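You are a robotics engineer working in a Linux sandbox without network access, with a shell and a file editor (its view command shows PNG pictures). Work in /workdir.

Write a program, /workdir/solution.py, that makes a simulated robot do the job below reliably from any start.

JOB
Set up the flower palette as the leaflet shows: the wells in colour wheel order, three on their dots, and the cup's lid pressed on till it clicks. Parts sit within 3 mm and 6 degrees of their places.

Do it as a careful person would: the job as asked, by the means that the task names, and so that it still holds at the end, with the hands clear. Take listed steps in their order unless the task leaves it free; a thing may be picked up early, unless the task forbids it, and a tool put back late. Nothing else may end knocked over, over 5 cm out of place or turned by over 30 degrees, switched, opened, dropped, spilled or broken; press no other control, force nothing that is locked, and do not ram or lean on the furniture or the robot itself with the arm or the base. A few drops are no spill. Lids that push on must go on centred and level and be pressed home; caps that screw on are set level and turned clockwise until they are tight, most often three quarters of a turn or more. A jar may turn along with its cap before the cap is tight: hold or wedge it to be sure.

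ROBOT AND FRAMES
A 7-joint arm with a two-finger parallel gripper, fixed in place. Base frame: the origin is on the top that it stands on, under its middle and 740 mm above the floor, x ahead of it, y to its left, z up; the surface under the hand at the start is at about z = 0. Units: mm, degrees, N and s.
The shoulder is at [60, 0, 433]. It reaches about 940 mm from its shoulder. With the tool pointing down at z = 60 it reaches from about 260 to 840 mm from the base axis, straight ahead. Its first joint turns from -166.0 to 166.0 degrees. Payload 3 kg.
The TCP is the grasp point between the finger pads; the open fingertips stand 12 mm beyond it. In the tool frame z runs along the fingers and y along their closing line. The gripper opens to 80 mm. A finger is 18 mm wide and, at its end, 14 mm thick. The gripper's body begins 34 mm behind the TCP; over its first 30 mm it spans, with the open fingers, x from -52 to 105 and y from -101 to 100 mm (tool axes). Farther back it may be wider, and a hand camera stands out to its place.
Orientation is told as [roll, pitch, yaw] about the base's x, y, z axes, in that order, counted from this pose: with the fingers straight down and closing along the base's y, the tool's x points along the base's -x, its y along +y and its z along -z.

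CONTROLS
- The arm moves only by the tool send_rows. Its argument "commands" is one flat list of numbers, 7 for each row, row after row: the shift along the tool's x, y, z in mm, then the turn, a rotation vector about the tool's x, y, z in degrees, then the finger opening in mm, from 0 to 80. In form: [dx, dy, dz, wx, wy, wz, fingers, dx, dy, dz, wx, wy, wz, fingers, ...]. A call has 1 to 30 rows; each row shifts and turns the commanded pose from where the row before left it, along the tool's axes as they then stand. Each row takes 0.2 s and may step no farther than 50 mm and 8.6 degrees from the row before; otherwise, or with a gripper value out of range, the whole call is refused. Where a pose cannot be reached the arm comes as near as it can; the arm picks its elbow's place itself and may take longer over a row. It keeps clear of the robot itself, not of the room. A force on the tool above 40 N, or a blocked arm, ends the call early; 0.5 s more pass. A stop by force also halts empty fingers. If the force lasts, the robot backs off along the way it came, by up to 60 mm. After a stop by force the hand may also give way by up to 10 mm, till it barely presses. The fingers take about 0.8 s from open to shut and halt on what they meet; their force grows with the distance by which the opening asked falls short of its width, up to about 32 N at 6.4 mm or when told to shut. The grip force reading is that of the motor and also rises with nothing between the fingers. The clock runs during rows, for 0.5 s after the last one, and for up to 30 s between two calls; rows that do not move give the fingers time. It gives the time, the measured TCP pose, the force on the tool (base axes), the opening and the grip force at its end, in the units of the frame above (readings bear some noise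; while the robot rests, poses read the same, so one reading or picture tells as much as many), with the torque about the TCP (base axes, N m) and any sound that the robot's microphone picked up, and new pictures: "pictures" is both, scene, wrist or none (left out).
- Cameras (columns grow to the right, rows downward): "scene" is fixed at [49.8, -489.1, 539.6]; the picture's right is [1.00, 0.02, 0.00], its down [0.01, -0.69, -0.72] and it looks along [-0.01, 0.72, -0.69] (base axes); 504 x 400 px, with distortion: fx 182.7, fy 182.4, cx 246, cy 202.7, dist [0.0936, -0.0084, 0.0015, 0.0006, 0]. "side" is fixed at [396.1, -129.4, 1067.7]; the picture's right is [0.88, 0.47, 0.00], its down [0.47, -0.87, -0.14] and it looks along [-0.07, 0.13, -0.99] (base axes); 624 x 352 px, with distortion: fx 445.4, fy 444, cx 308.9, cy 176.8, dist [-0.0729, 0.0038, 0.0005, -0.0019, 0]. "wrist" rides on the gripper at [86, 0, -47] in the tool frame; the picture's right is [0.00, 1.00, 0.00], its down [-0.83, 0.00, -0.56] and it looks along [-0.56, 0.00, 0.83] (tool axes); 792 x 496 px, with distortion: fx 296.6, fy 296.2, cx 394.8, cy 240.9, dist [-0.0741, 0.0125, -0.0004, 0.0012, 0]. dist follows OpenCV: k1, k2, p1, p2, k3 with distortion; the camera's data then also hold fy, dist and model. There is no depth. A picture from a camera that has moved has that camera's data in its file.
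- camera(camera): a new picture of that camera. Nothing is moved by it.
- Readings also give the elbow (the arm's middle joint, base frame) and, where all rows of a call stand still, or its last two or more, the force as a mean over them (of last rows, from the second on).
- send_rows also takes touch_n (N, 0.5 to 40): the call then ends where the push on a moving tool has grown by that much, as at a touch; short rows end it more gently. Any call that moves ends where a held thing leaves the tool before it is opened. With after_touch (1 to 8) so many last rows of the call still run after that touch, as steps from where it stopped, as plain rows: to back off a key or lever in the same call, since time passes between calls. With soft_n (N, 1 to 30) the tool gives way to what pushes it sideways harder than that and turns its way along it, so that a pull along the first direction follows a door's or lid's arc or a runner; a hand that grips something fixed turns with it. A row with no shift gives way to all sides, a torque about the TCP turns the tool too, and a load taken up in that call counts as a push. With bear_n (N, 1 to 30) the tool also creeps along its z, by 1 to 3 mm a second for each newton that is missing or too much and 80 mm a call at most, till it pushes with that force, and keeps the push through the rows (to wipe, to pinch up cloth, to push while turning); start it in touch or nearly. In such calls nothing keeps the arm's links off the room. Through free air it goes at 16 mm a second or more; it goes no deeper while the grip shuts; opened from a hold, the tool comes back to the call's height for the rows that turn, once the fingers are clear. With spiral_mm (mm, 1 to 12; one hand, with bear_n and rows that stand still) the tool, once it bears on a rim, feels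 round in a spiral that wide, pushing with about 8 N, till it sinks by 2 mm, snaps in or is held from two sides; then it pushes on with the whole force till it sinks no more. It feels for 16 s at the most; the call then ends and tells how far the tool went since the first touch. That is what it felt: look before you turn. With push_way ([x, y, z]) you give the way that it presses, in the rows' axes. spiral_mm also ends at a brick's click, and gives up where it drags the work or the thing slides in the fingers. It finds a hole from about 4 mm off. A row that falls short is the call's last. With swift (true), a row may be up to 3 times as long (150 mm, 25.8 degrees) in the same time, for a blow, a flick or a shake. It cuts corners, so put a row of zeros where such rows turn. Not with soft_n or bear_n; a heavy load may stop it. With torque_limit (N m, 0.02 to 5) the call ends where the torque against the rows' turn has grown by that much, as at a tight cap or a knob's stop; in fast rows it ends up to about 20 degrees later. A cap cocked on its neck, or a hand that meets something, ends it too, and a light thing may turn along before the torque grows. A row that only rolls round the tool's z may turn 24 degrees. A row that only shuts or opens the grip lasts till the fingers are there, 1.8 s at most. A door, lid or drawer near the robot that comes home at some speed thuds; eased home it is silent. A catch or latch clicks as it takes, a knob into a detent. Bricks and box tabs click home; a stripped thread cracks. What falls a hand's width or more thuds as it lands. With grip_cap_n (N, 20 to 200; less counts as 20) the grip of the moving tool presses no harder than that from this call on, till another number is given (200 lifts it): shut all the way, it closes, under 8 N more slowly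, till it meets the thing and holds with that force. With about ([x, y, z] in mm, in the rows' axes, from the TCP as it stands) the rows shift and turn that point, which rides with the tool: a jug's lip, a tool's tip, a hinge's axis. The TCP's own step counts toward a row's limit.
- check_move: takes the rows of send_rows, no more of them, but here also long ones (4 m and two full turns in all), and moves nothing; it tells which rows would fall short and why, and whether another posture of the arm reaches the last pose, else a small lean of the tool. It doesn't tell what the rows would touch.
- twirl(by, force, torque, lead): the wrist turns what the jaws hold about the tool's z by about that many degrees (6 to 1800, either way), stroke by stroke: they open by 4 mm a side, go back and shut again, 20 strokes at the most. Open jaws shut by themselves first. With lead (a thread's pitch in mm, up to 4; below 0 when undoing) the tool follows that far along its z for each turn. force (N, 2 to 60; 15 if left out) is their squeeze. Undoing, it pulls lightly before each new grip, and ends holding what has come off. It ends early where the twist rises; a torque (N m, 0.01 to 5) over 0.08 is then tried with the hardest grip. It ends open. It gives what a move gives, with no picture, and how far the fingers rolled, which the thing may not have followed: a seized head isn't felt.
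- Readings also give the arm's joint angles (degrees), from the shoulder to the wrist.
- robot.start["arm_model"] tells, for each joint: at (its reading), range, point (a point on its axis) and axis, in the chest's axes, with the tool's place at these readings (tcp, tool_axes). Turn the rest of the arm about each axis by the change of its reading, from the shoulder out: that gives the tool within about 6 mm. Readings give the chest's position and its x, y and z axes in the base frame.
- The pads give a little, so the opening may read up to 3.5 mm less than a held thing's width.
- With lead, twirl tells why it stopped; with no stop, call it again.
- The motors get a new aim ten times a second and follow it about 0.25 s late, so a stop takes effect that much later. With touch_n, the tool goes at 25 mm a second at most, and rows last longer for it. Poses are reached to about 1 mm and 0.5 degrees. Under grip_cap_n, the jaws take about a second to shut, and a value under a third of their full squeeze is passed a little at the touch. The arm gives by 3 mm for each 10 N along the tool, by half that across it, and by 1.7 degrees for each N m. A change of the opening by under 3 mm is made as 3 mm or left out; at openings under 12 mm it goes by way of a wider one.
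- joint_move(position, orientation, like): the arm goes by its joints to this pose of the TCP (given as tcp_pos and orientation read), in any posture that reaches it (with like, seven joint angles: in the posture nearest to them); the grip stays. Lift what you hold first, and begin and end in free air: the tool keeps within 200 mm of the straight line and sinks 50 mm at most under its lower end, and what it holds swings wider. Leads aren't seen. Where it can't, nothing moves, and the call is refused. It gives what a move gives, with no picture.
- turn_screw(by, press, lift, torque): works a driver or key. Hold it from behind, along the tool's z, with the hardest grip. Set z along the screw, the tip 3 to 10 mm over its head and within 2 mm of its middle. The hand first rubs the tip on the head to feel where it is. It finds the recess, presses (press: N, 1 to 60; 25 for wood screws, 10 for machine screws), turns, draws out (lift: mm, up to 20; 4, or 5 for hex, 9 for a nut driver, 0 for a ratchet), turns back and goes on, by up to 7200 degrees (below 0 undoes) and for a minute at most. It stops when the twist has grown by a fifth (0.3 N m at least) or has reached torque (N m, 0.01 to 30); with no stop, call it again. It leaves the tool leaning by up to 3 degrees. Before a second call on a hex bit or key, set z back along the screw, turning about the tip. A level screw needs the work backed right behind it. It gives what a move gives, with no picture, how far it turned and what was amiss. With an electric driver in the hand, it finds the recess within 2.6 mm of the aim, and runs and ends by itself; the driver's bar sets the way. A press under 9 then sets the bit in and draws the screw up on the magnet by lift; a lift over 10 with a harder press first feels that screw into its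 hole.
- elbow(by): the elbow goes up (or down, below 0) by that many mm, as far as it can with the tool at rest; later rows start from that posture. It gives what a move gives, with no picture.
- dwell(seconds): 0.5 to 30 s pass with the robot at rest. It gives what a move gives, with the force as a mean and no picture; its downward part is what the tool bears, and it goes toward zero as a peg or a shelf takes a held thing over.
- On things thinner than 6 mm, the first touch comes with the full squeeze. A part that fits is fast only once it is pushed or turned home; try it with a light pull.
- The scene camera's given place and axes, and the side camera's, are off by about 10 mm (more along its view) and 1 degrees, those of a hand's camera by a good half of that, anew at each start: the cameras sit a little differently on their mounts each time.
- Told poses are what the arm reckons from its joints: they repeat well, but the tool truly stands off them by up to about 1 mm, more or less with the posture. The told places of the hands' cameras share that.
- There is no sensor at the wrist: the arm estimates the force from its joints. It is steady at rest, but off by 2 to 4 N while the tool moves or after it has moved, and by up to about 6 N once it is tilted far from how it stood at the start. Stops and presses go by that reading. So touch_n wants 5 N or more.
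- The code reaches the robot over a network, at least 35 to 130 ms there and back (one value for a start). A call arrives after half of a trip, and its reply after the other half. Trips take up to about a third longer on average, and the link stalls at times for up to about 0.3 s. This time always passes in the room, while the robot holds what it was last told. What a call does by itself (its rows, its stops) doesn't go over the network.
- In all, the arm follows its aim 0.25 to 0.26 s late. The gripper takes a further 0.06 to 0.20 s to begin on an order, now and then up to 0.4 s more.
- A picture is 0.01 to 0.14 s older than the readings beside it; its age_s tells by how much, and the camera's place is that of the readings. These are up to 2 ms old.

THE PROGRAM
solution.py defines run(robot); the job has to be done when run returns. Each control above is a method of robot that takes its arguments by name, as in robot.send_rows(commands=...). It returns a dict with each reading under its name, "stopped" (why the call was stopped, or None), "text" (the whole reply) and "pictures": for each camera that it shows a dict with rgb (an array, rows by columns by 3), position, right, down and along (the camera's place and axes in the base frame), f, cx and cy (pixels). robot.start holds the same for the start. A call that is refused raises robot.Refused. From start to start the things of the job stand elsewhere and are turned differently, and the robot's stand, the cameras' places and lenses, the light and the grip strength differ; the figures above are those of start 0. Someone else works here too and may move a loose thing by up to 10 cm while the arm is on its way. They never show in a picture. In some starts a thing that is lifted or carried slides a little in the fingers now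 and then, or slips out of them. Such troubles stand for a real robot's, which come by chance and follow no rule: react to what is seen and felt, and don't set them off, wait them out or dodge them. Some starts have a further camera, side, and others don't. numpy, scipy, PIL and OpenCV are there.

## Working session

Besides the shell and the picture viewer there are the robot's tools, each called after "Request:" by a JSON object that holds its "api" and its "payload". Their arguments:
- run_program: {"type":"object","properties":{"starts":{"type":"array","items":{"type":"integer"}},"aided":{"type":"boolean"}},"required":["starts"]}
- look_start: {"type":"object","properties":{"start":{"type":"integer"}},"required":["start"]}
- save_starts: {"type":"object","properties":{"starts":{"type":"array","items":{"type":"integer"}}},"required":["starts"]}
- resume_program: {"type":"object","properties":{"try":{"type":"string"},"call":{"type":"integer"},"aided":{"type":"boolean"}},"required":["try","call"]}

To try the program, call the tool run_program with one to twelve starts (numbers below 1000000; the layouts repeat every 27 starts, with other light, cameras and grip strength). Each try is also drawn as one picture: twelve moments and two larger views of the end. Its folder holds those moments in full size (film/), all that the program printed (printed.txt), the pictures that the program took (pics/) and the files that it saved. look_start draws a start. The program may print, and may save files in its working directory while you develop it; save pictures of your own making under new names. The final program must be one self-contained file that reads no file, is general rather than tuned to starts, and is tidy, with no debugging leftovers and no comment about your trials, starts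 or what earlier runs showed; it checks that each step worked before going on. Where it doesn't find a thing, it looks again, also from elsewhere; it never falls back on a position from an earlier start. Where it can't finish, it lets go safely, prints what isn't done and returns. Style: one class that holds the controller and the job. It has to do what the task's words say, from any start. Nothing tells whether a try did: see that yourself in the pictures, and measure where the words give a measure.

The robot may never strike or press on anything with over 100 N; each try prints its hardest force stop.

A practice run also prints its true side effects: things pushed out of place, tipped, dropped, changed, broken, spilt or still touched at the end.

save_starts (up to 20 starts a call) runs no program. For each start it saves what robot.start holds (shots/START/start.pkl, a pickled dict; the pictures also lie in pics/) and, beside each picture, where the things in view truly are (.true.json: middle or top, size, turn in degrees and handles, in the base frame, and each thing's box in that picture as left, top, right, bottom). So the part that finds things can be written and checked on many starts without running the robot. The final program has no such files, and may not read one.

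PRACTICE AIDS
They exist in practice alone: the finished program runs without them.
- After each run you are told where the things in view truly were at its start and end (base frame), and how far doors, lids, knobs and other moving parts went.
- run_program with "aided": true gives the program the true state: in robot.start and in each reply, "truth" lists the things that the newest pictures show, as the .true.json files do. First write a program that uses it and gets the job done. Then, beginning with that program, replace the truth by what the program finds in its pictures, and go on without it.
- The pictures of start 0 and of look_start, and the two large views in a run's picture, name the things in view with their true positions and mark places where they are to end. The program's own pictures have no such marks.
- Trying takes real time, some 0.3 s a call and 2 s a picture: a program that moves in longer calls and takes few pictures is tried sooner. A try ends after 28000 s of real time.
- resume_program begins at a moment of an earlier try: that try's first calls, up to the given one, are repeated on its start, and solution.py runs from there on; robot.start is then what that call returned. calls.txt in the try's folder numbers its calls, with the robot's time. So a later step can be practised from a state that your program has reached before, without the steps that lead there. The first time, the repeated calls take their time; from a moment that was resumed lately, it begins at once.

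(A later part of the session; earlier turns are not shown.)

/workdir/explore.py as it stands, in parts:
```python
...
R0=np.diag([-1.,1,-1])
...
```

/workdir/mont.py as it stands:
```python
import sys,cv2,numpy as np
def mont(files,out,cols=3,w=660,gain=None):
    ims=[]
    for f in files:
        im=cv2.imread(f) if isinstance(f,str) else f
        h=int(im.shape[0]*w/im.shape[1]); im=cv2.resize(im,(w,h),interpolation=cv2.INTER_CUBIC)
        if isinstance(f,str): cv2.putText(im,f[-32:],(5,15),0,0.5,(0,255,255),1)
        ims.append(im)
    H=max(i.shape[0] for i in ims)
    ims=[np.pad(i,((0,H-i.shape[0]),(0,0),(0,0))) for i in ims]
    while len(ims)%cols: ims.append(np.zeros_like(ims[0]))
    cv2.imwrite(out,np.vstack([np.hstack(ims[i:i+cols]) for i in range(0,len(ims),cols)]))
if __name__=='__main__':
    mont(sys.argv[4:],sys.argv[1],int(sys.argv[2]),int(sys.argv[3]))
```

View /workdir/runs/004_start8/film.png

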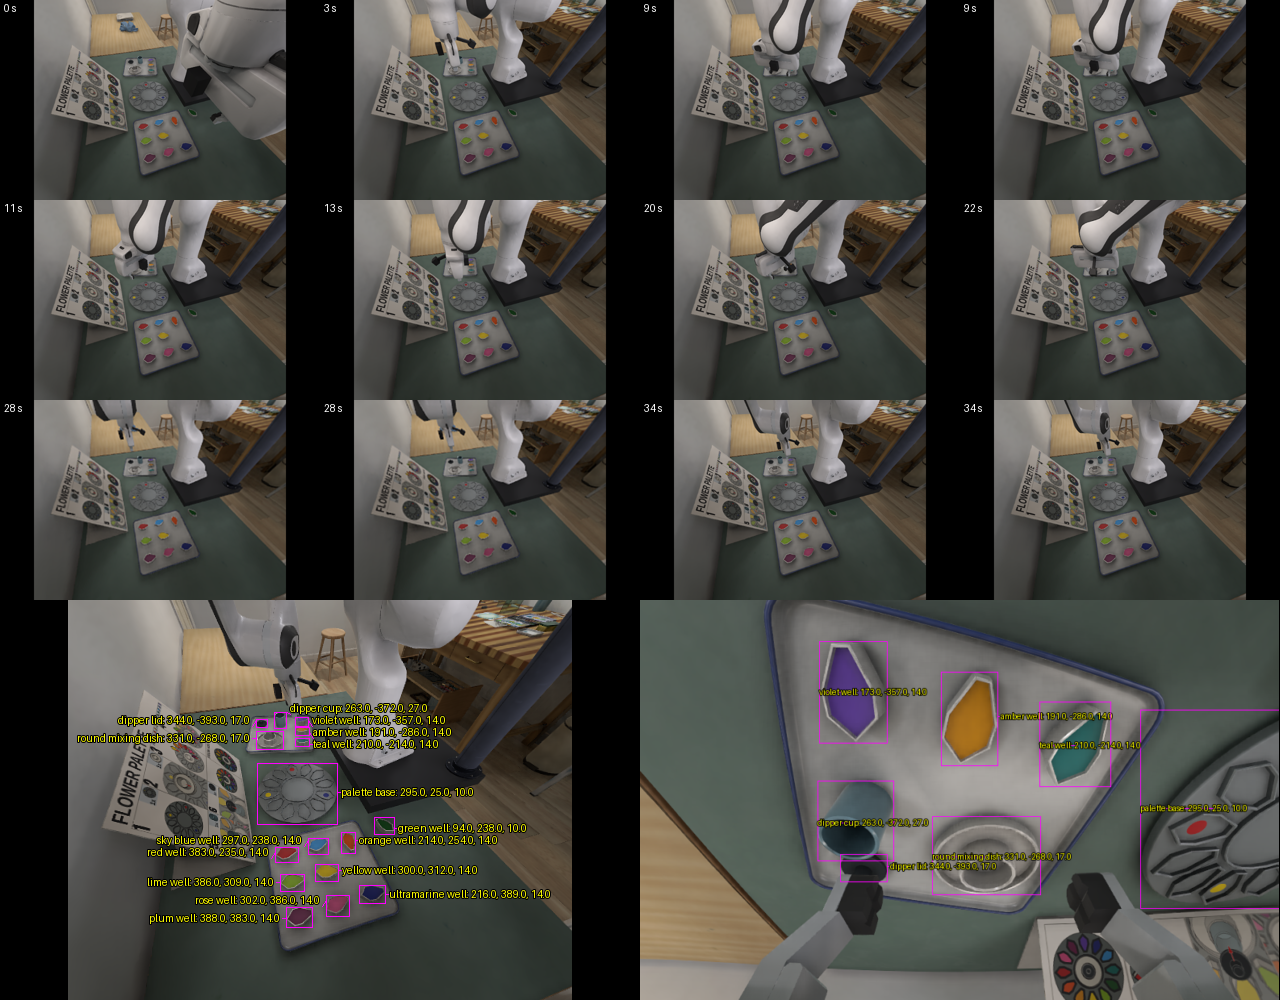

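```bash
cd /workdir; R=runs/004_start8/pics; python3 mont.py pics/m1.png 2 990 $R/00{1,2,4,5,6,7}_wrist.png; python3 mont.py pics/m2.png 2 990 $R/0{28,30,31,32,33}_wrist.png $R/034_side.png
```

```text
(no output)
```

View /workdir/pics/m1.png

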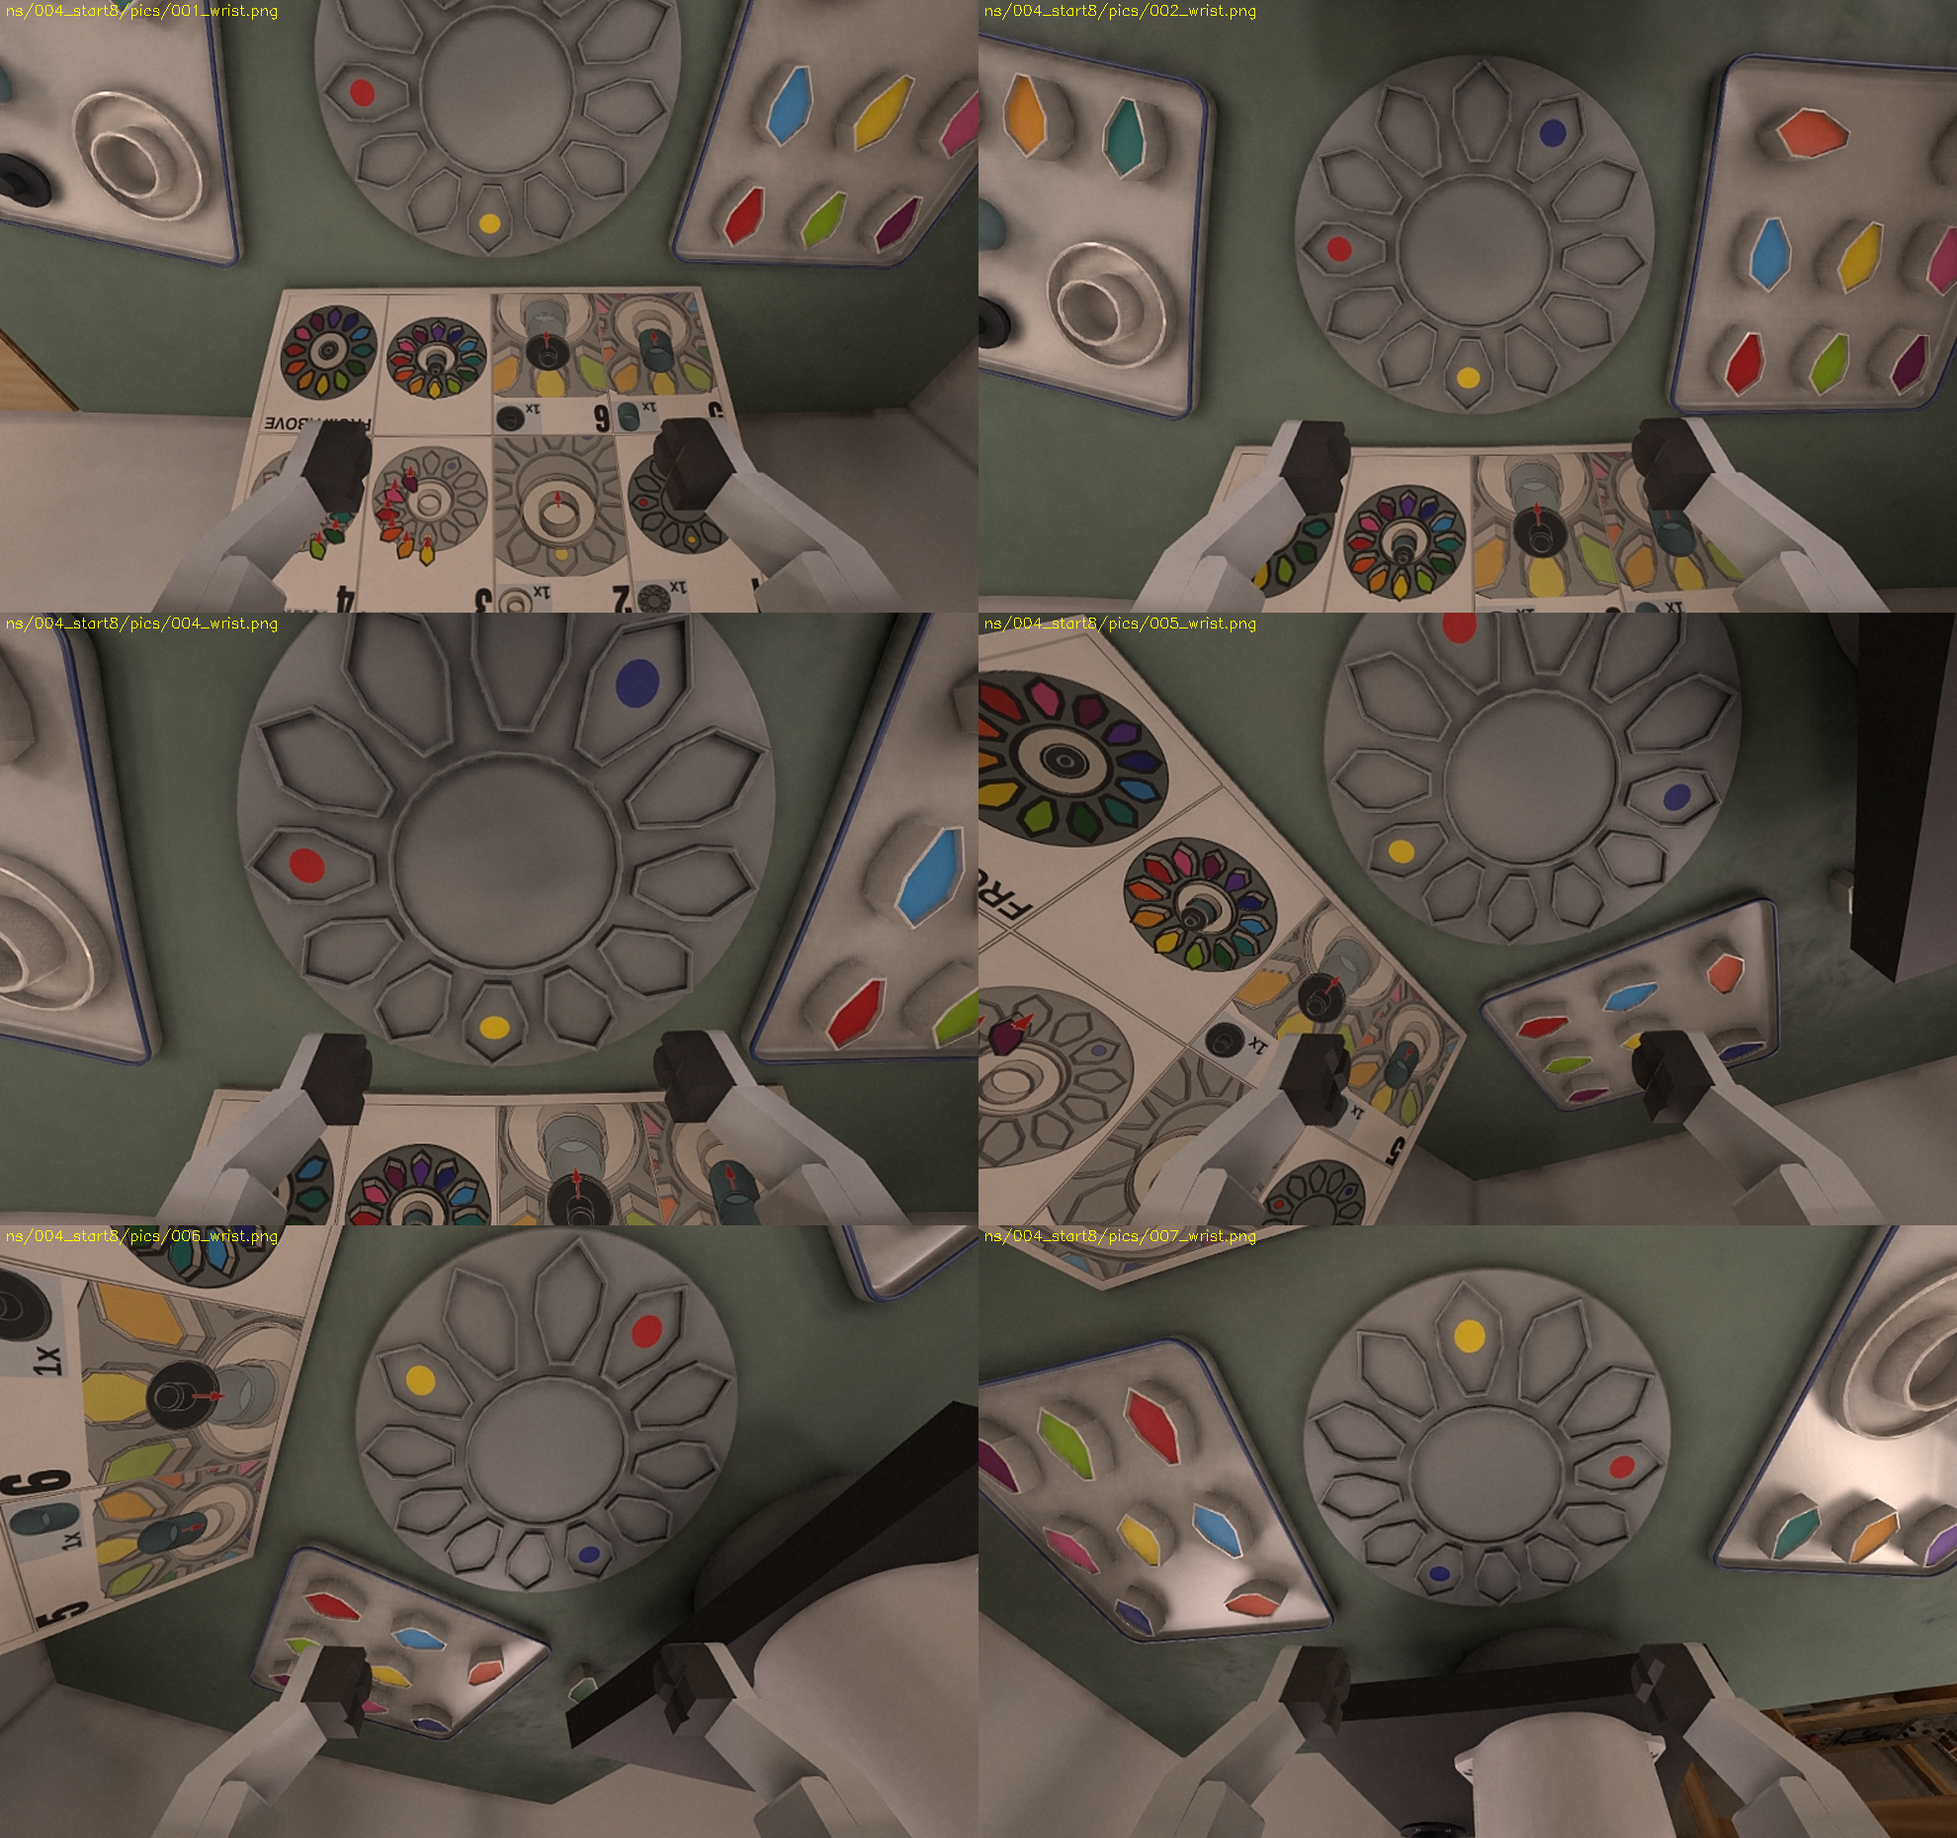

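View /workdir/pics/m2.png

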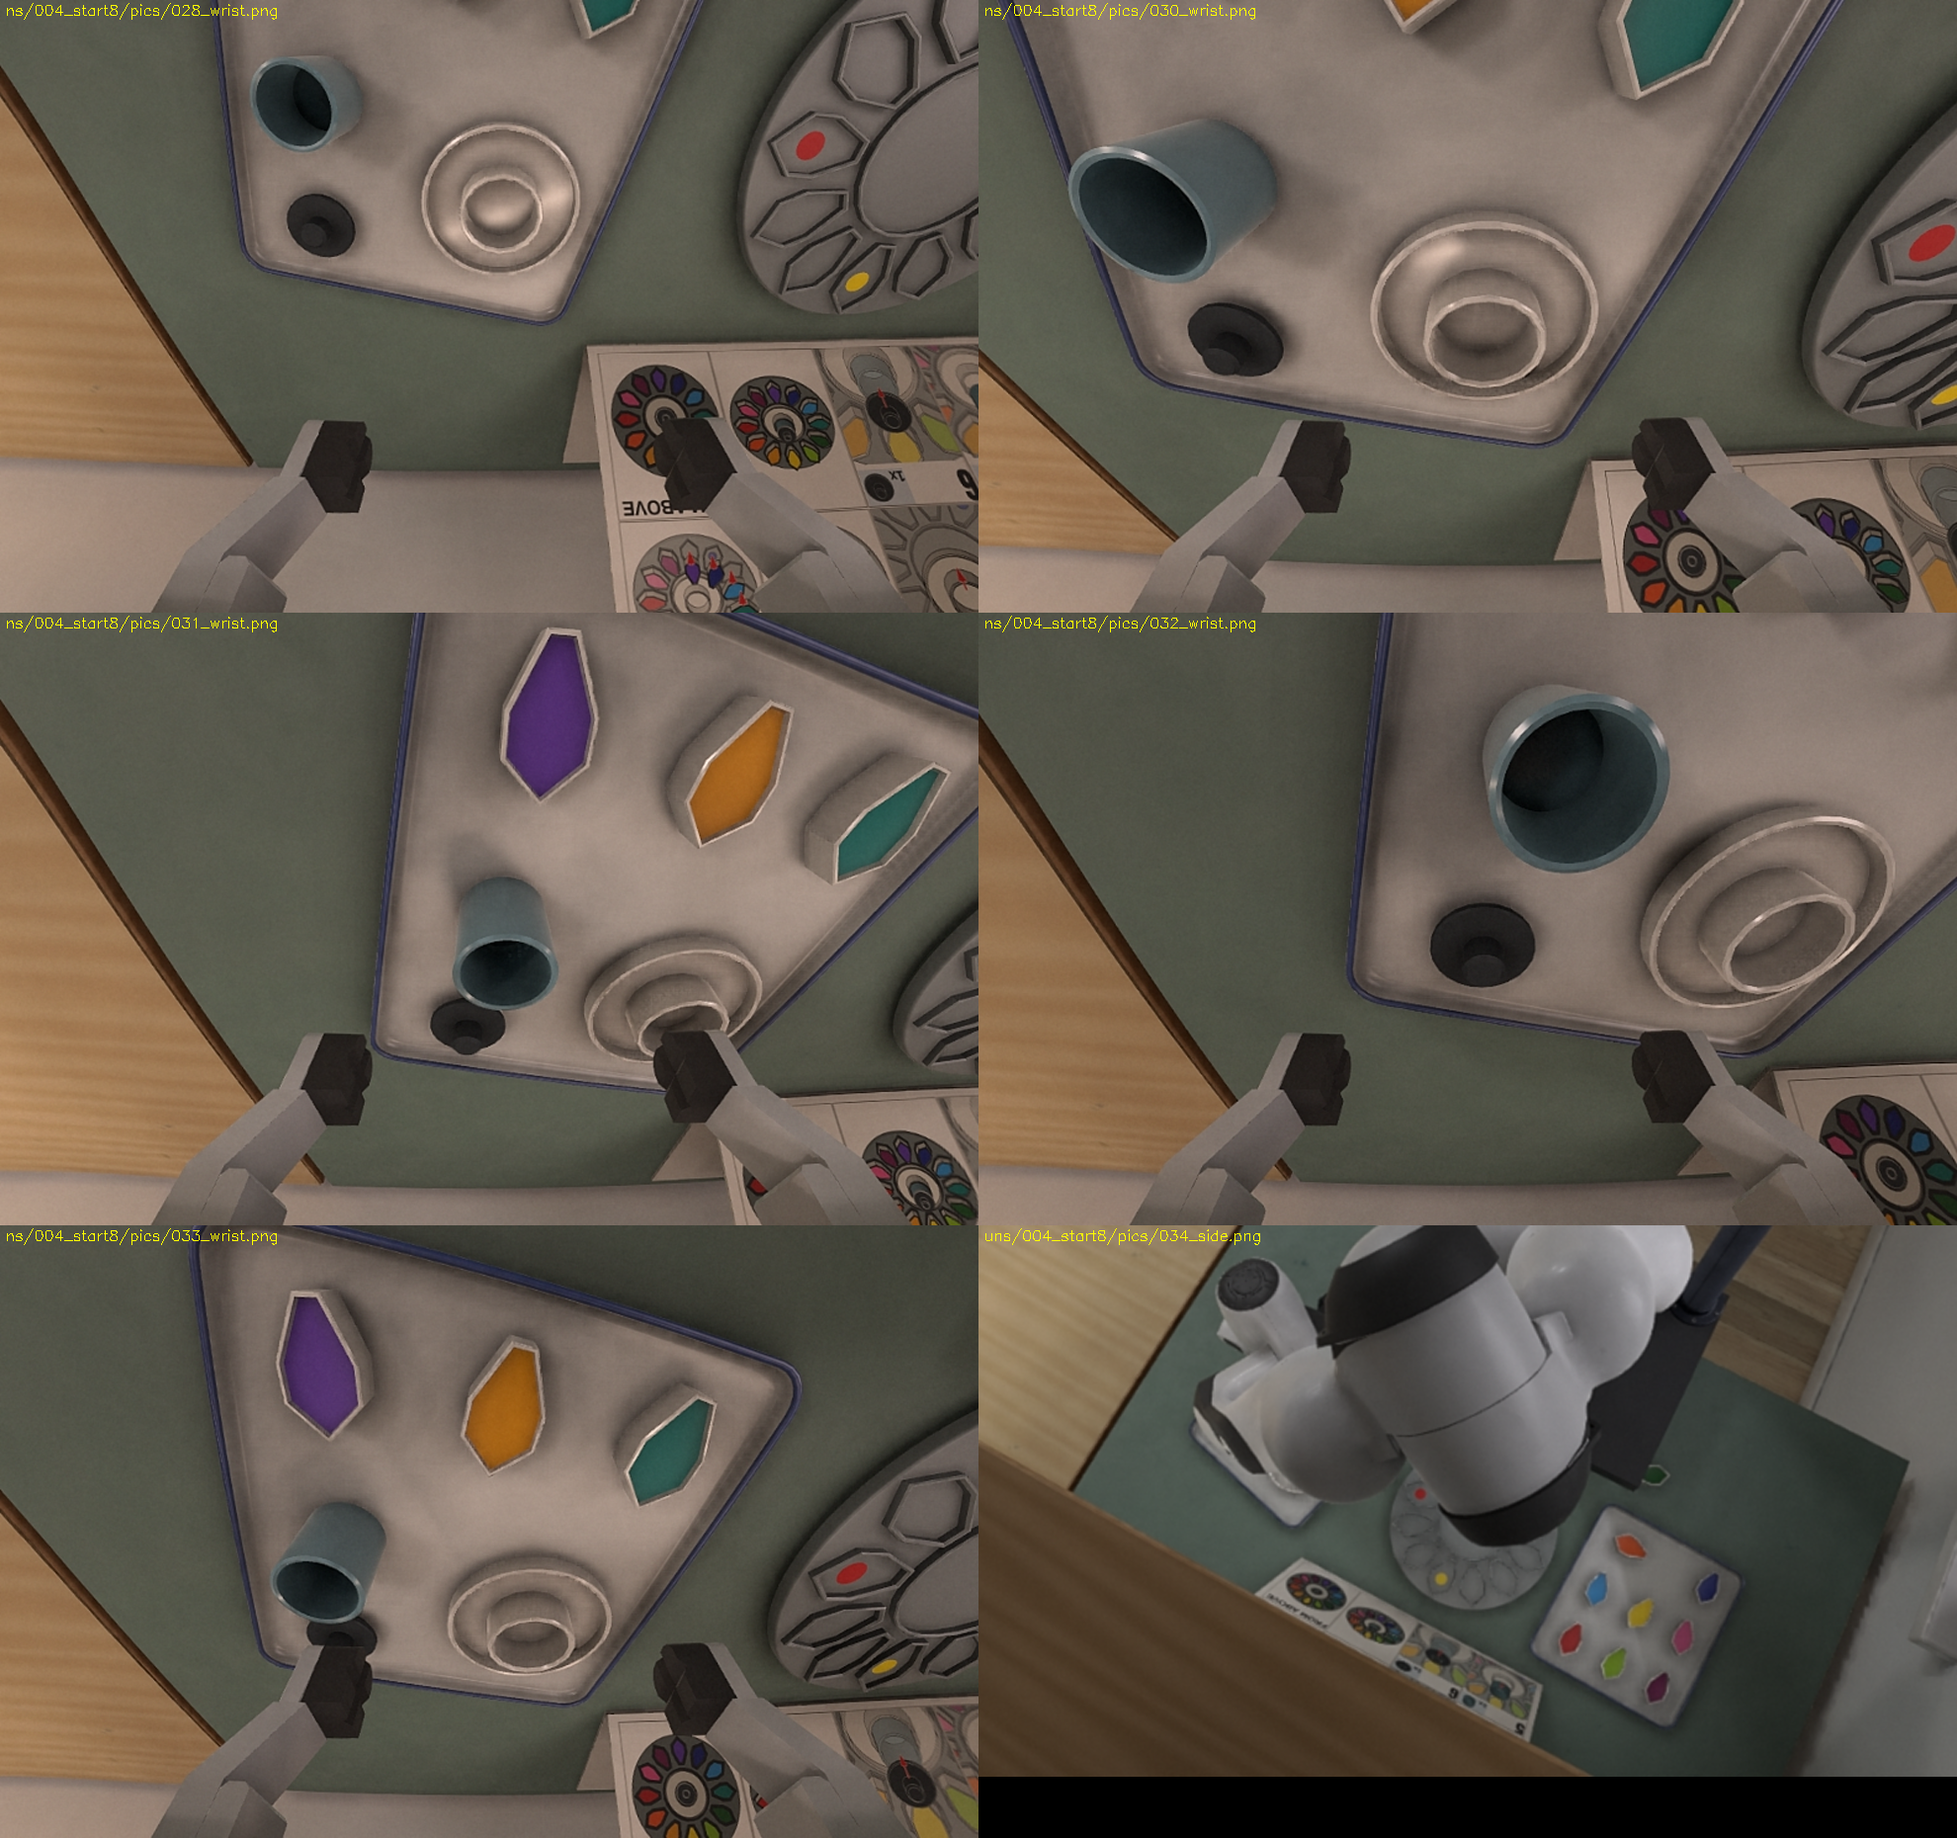

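```bash
cd /workdir; cat > geo.py <<'E'
import numpy as np, cv2, json, pickle
from scipy.spatial.transform import Rotation as Rot
from scipy.optimize import least_squares
class Cam:
    def __init__(s,p,corr=None):
        if isinstance(p,str):
            d=json.load(open(p+'.json')); d['rgb']=cv2.imread(p+'.png')[...,::-1].copy(); p=d
        s.rgb=p['rgb']; R=np.array([p['right'],p['down'],p['along']],float).T
        u,_,v=np.linalg.svd(R); s.R0=u@v; s.p0=np.array(p['position'],float)
        s.K=np.array([[p['f'],0,p['cx']],[0,p['fy'],p['cy']],[0,0,1]]); s.d=np.array(p['dist'],float)
        s.set(np.zeros(6) if corr is None else corr)
    def set(s,c):
        s.R=s.R0@Rot.from_rotvec(np.radians(c[3:6])).as_matrix(); s.p=s.p0+s.R0@c[:3]; return s
    def proj(s,P):
        q=(np.asarray(P,float)-s.p)@s.R; x=q[...,0]/q[...,2]; y=q[...,1]/q[...,2]; r=x*x+y*y
        k1,k2,p1,p2,k3=s.d; g=1+r*(k1+r*(k2+r*k3))
        return np.stack([s.K[0,0]*(x*g+2*p1*x*y+p2*(r+2*x*x))+s.K[0,2], s.K[1,1]*(y*g+p1*(r+2*y*y)+2*p2*x*y)+s.K[1,2]],-1)
    def ray(s,uv):
        uv=np.asarray(uv,float).reshape(-1,1,2)
        q=cv2.undistortPointsIter(uv,s.K,s.d,None,None,(3,50,1e-8))[:,0]
        return np.c_[q,np.ones(len(q))]@s.R.T
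    def plane(s,uv,z):
        r=s.ray(uv); return s.p+r*((z-s.p[2])/r[:,2:])
    def ortho(s,c,z,half,res,yaw=0):
        g=np.arange(-half,half+1e-6,res); X,Y=np.meshgrid(g,-g); a=np.radians(yaw)
        P=np.stack([c[0]+X*np.cos(a)-Y*np.sin(a),c[1]+X*np.sin(a)+Y*np.cos(a),np.full_like(X,z)],-1)
        uv=s.proj(P).astype(np.float32); return cv2.remap(s.rgb,uv[...,0],uv[...,1],cv2.INTER_CUBIC)
def tri(obs):
    A=np.zeros((3,3));b=np.zeros(3)
    for c,uv in obs:
        r=c.ray(uv)[0]; r/=np.linalg.norm(r); M=np.eye(3)-np.outer(r,r); A+=M;b+=M@c.p
    P=np.linalg.solve(A,b); return P,[np.round(c.proj(P)-uv,1) for c,uv in obs]
def save(n,im): cv2.imwrite('pics/'+n+'.png',np.ascontiguousarray(im[...,::-1]))
E
cat > t1.py <<'E'
from geo import *
D='runs/004_start8/pics/'
cams=[Cam(D+f'{i:03d}_wrist') for i in [1,2,3,4,5,6,7,9,10,28,33]]
c=np.array([295,25.]);a=np.radians(-93)
def loc(x,y,z): return np.array([c[0]+x*np.cos(a)-y*np.sin(a),c[1]+x*np.sin(a)+y*np.cos(a),z])
dots=[loc(96*np.sin(t),96*np.cos(t),14) for t in np.radians([0,90,210])]
obs=[]
for i,cam in enumerate(cams):
    hsv=cv2.cvtColor(cam.rgb,cv2.COLOR_RGB2HSV)
    n,lab,st,ce=cv2.connectedComponentsWithStats((hsv[...,1]>100).astype(np.uint8))
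    for j,P in enumerate(dots):
        uv=cam.proj(P); d=np.linalg.norm(ce-uv,axis=1); d[st[:,4]<60]=1e9; k=d.argmin()
        if d[k]<25 and st[k,1]>0: obs.append((i,j,ce[k])); print(i,j,np.round(uv),np.round(ce[k],1),st[k,4])
def res(x):
    return np.concatenate([cams[i].set(x[:6]).proj(x[6+3*j:9+3*j])-uv for i,j,uv in obs])
r=least_squares(res,np.r_[np.zeros(6),np.ravel(dots)],loss='soft_l1',f_scale=0.5)
print(np.round(r.x,2)); print(np.round(r.fun.reshape(-1,2),2).T)
np.save('corr8.npy',r.x[:6])
ims=[cams[i].set(r.x[:6]).ortho(c,19,140,0.3,-93) for i in [1,3,5,6]]
save('a',cv2.convertScaleAbs(np.vstack([np.hstack(ims[:2]),np.hstack(ims[2:])]),alpha=1.6))
E
python3 t1.py
```

```text
0 0 [390. 180.] [396.1 180.6] 265
0 1 [287.  74.] [292.9  74.7] 365
1 0 [389. 306.] [396.1 305.5] 301
1 1 [285. 201.] [291.6 201.1] 334
1 2 [456. 109.] [464.5 107.4] 333
2 0 [389. 357.] [397.4 356.2] 340
2 1 [292. 248.] [299.2 248. ] 294
2 2 [451. 168.] [459.5 165.8] 245
3 0 [390. 336.] [399.8 335.5] 424
3 1 [237. 204.] [248.  204.3] 660
3 2 [501.  57.] [515.6  56.9] 995
4 0 [336. 193.] [342. 193.] 365
4 2 [557. 150.] [565.4 149. ] 281
5 0 [333. 128.] [340.  125.1] 507
5 1 [514.  90.] [523.2  85.5] 535
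5 2 [470. 268.] [476.6 266.3] 151
6 0 [388.  94.] [397.2  89.3] 594
6 1 [512. 199.] [520.5 195.3] 302
6 2 [366. 284.] [372.8 281.8] 142
7 0 [446. 203.] [455.7 201.7] 349
7 1 [300. 230.] [308.7 229.5] 251
8 0 [463. 151.] [473.4 147.8] 453
8 1 [385. 268.] [393.9 266. ] 192
8 2 [236. 160.] [243.8 158.7] 316
9 0 [688. 230.] [693.4 227.8] 248
9 1 [649. 120.] [655.6 117.5] 411
10 0 [710. 360.] [714.8 356.4] 208
10 1 [682. 285.] [688.9 281.3] 314
[-6.5000e+00 -1.0400e+00 -7.2000e-01 -5.3000e-01 -1.8000e-01  4.5000e-01
  3.9279e+02  1.9640e+01  1.3750e+01  2.9060e+02 -7.1810e+01  1.3500e+01
  2.1514e+02  7.7890e+01  1.4530e+01]
[[ 0.44  0.21  0.29  0.37  0.42  0.04  0.05  0.04  0.08 -0.69 -0.17 -0.05
  -0.23 -0.01 -0.06 -0.25  0.04 -0.18 -0.11  0.21 -0.09  0.19 -0.01 -0.03
  -0.43 -0.2   0.33  0.01]
 [-0.58 -0.9  -0.26 -0.23 -0.09  0.04  0.06  0.27 -0.01  0.31 -0.21 -0.26
   0.    0.13  0.11  0.03 -0.19 -0.15  0.02  0.41  0.16  0.3  -0.04  0.39
  -0.07  0.11  0.06  0.04]]
```

View /workdir/pics/a.png

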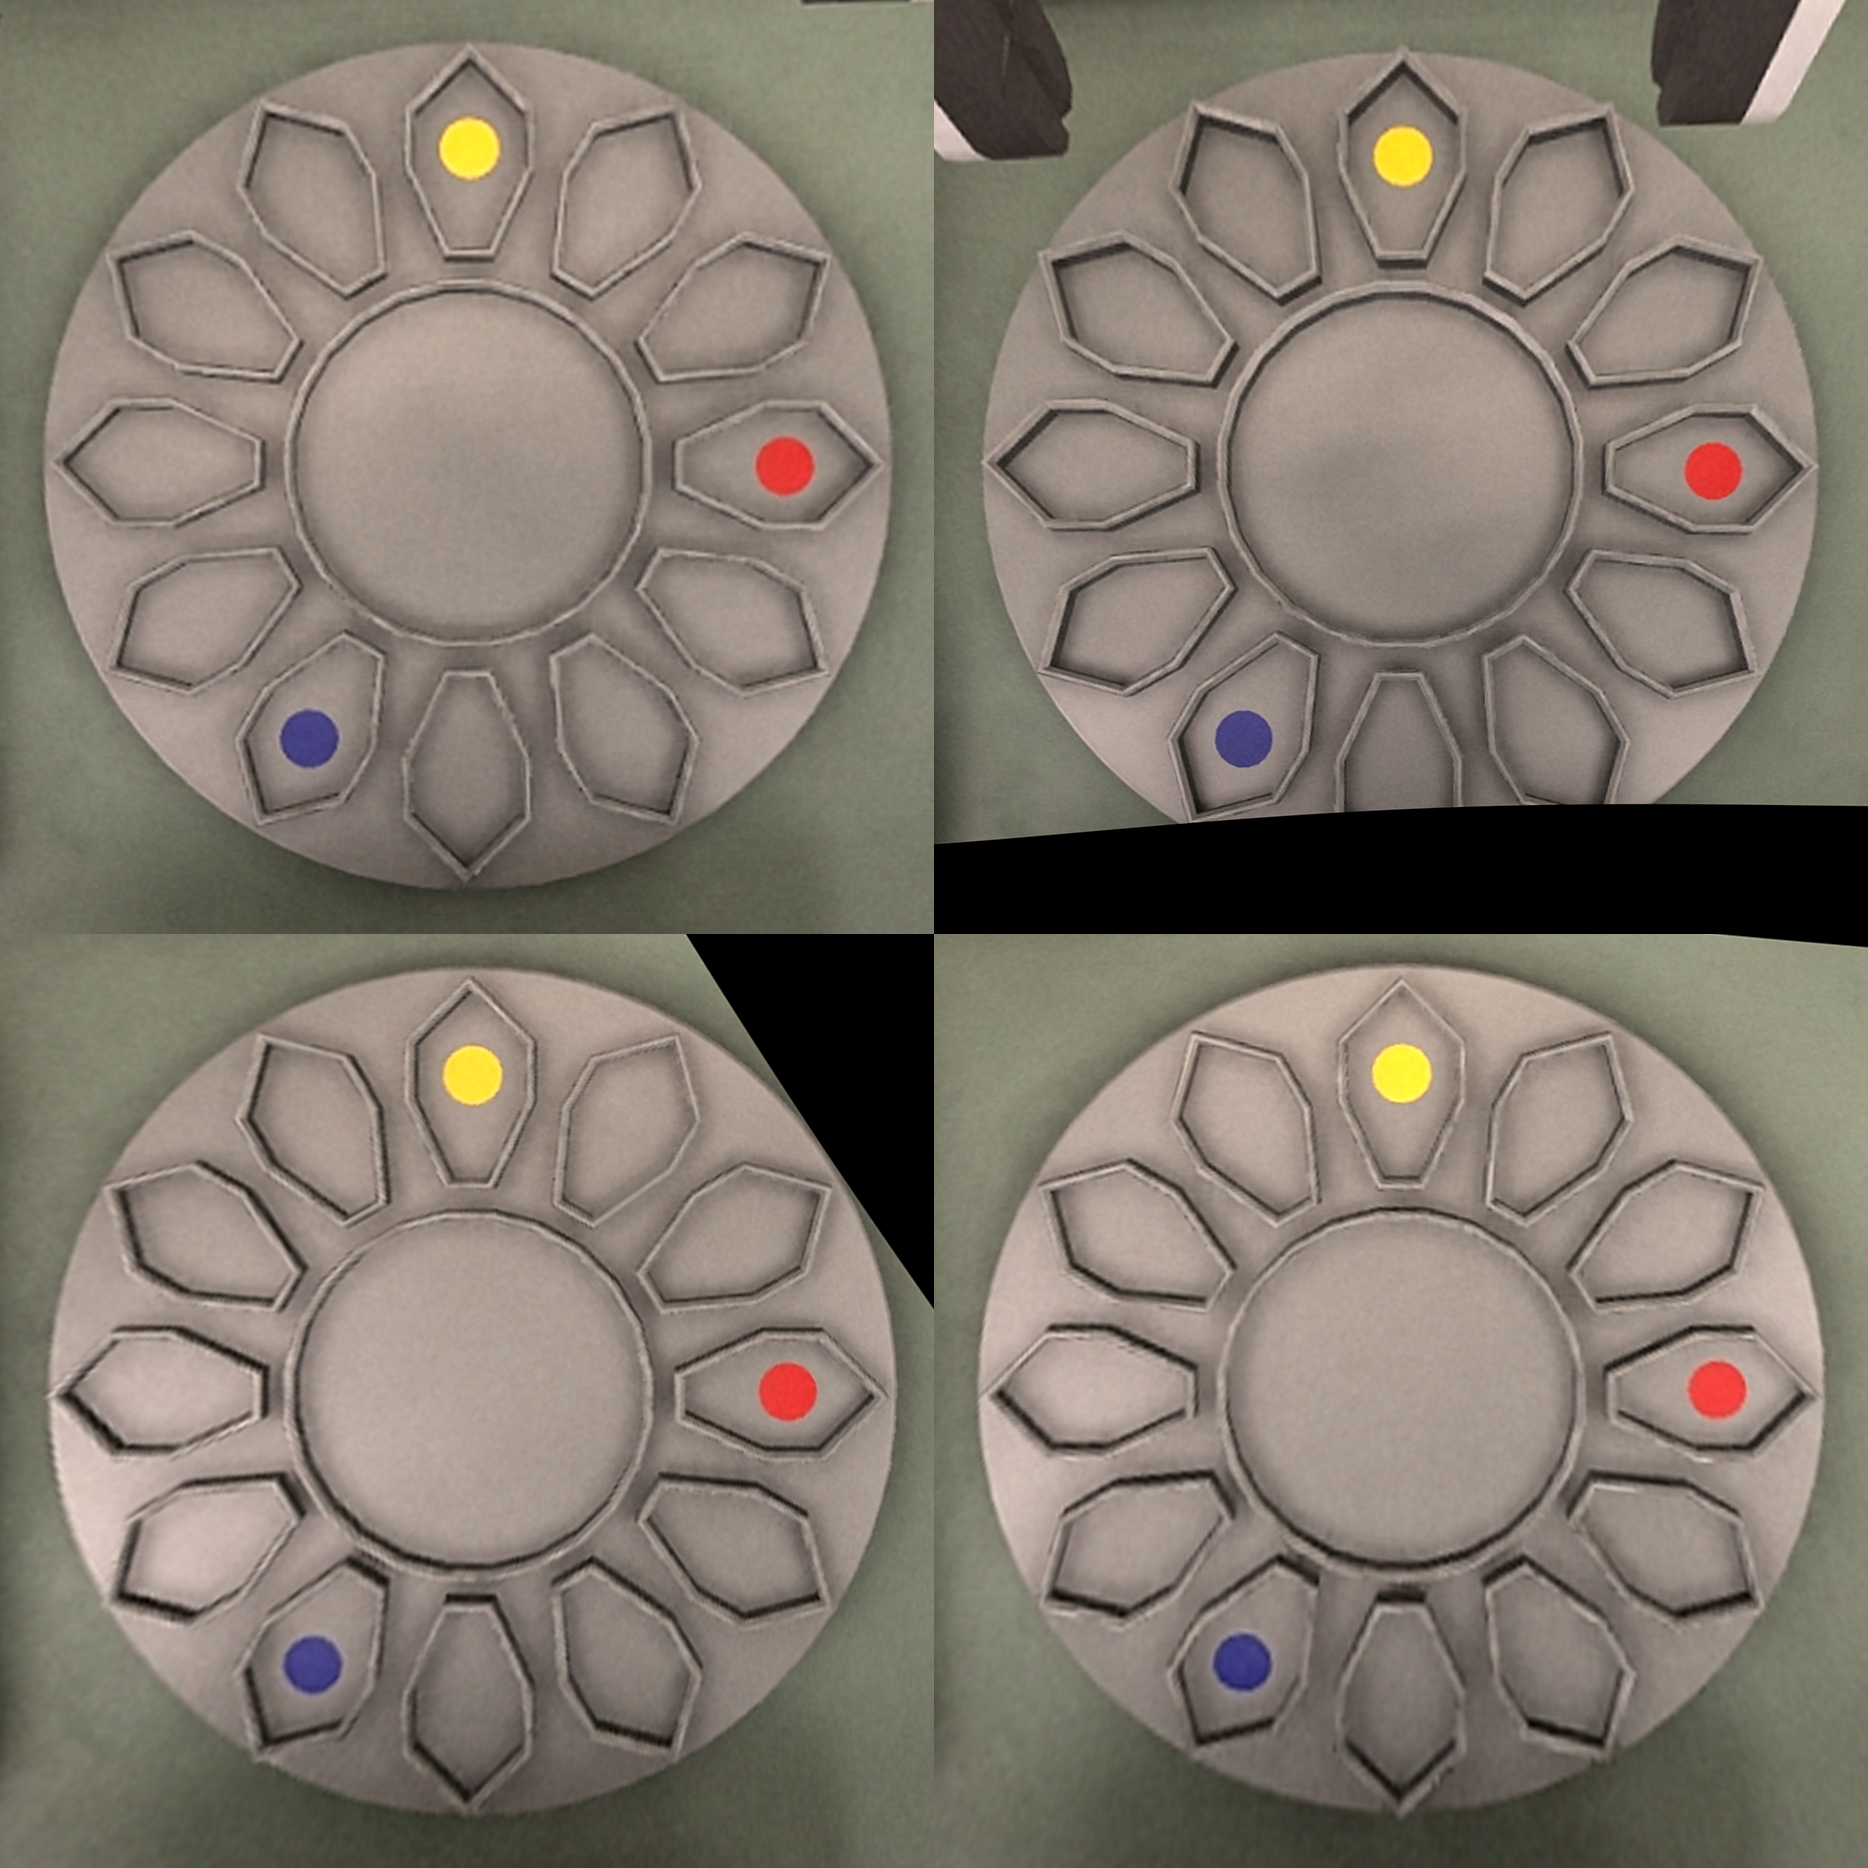

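```bash
cd /workdir; cat > t2.py <<'E'
from geo import *
D='runs/004_start8/pics/'
corr=np.load('corr8.npy')
C={i:Cam(D+f'{i:03d}_wrist',corr) for i in [1,2,3,4,5,6,7,9,10,28,30,31,32,33]}
s=0.8
def m(x,y,col,row): return np.array([(x-990*col)*s,(y-620*row)*s])
print('plate top corner',tri([(C[5],m(1918,993,1,1)),(C[6],m(578,1770,0,2))]))
print('plate low corner',tri([(C[5],m(1872,958,1,1)),(C[6],m(572,1738,0,2))]))
print('leaflet low L',C[1].plane(m(287,291,0,0),3),C[28].plane(m(594,349,0,0),3),tri([(C[1],m(287,291,0,0)),(C[28],m(594,349,0,0)),(C[6],m(1115,1304,1,2))][:2]))
print('leaflet low R',C[1].plane(m(709,290,0,0),3),tri([(C[1],m(709,290,0,0)),(C[5],m(1484,1047,1,1))]))
print('wall',C[1].plane([m(100,415,0,0),m(880,417,0,0)],0), 'stand',C[28].plane(m(570,467,0,0),0))
ims=[cv2.resize(cv2.imread(D+f'{i:03d}_scene.png')[20:260,100:420],None,fx=3,fy=3,interpolation=cv2.INTER_CUBIC) for i in [1,5,6,7,9,10]]
cv2.imwrite('pics/a.png',cv2.convertScaleAbs(np.vstack([np.hstack(ims[i:i+2]) for i in (0,2,4)]),alpha=1.5))
E
python3 t2.py; python3 mont.py pics/m1.png 2 990 runs/004_start8/pics/0{09,10}_wrist.png shots/{21,25}/pics/000_side.png shots/{21,25}/pics/000_scene.png
```

```text
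plate top corner (array([144.69035793, 218.31994497, 100.61708168]), [array([0.4, 0.5]), array([ 0. , -0.4])])
plate low corner (array([148.93263755, 212.99465811,  72.51154247]), [array([1.7, 2.5]), array([ 0.4, -2.1])])
leaflet low L [[ 464.77686055 -188.96645185    3.        ]] [[ 465.28100511 -187.82010682    3.        ]] (array([ 464.12824363, -188.23605941,    4.14922451]), [array([-0. ,  0.1]), array([ 0. , -0.1])])
leaflet low R [[466.30347411 233.21273343   3.        ]] (array([464.6348961 , 232.03015442,   4.39015046]), [array([ 0. , -0.5]), array([-0.4,  0.3])])
wall [[ 674.79756207 -544.87535557    0.        ]
 [ 686.64931604  569.48658774    0.        ]] stand [[ 659.08581207 -186.35126474    0.        ]]
```

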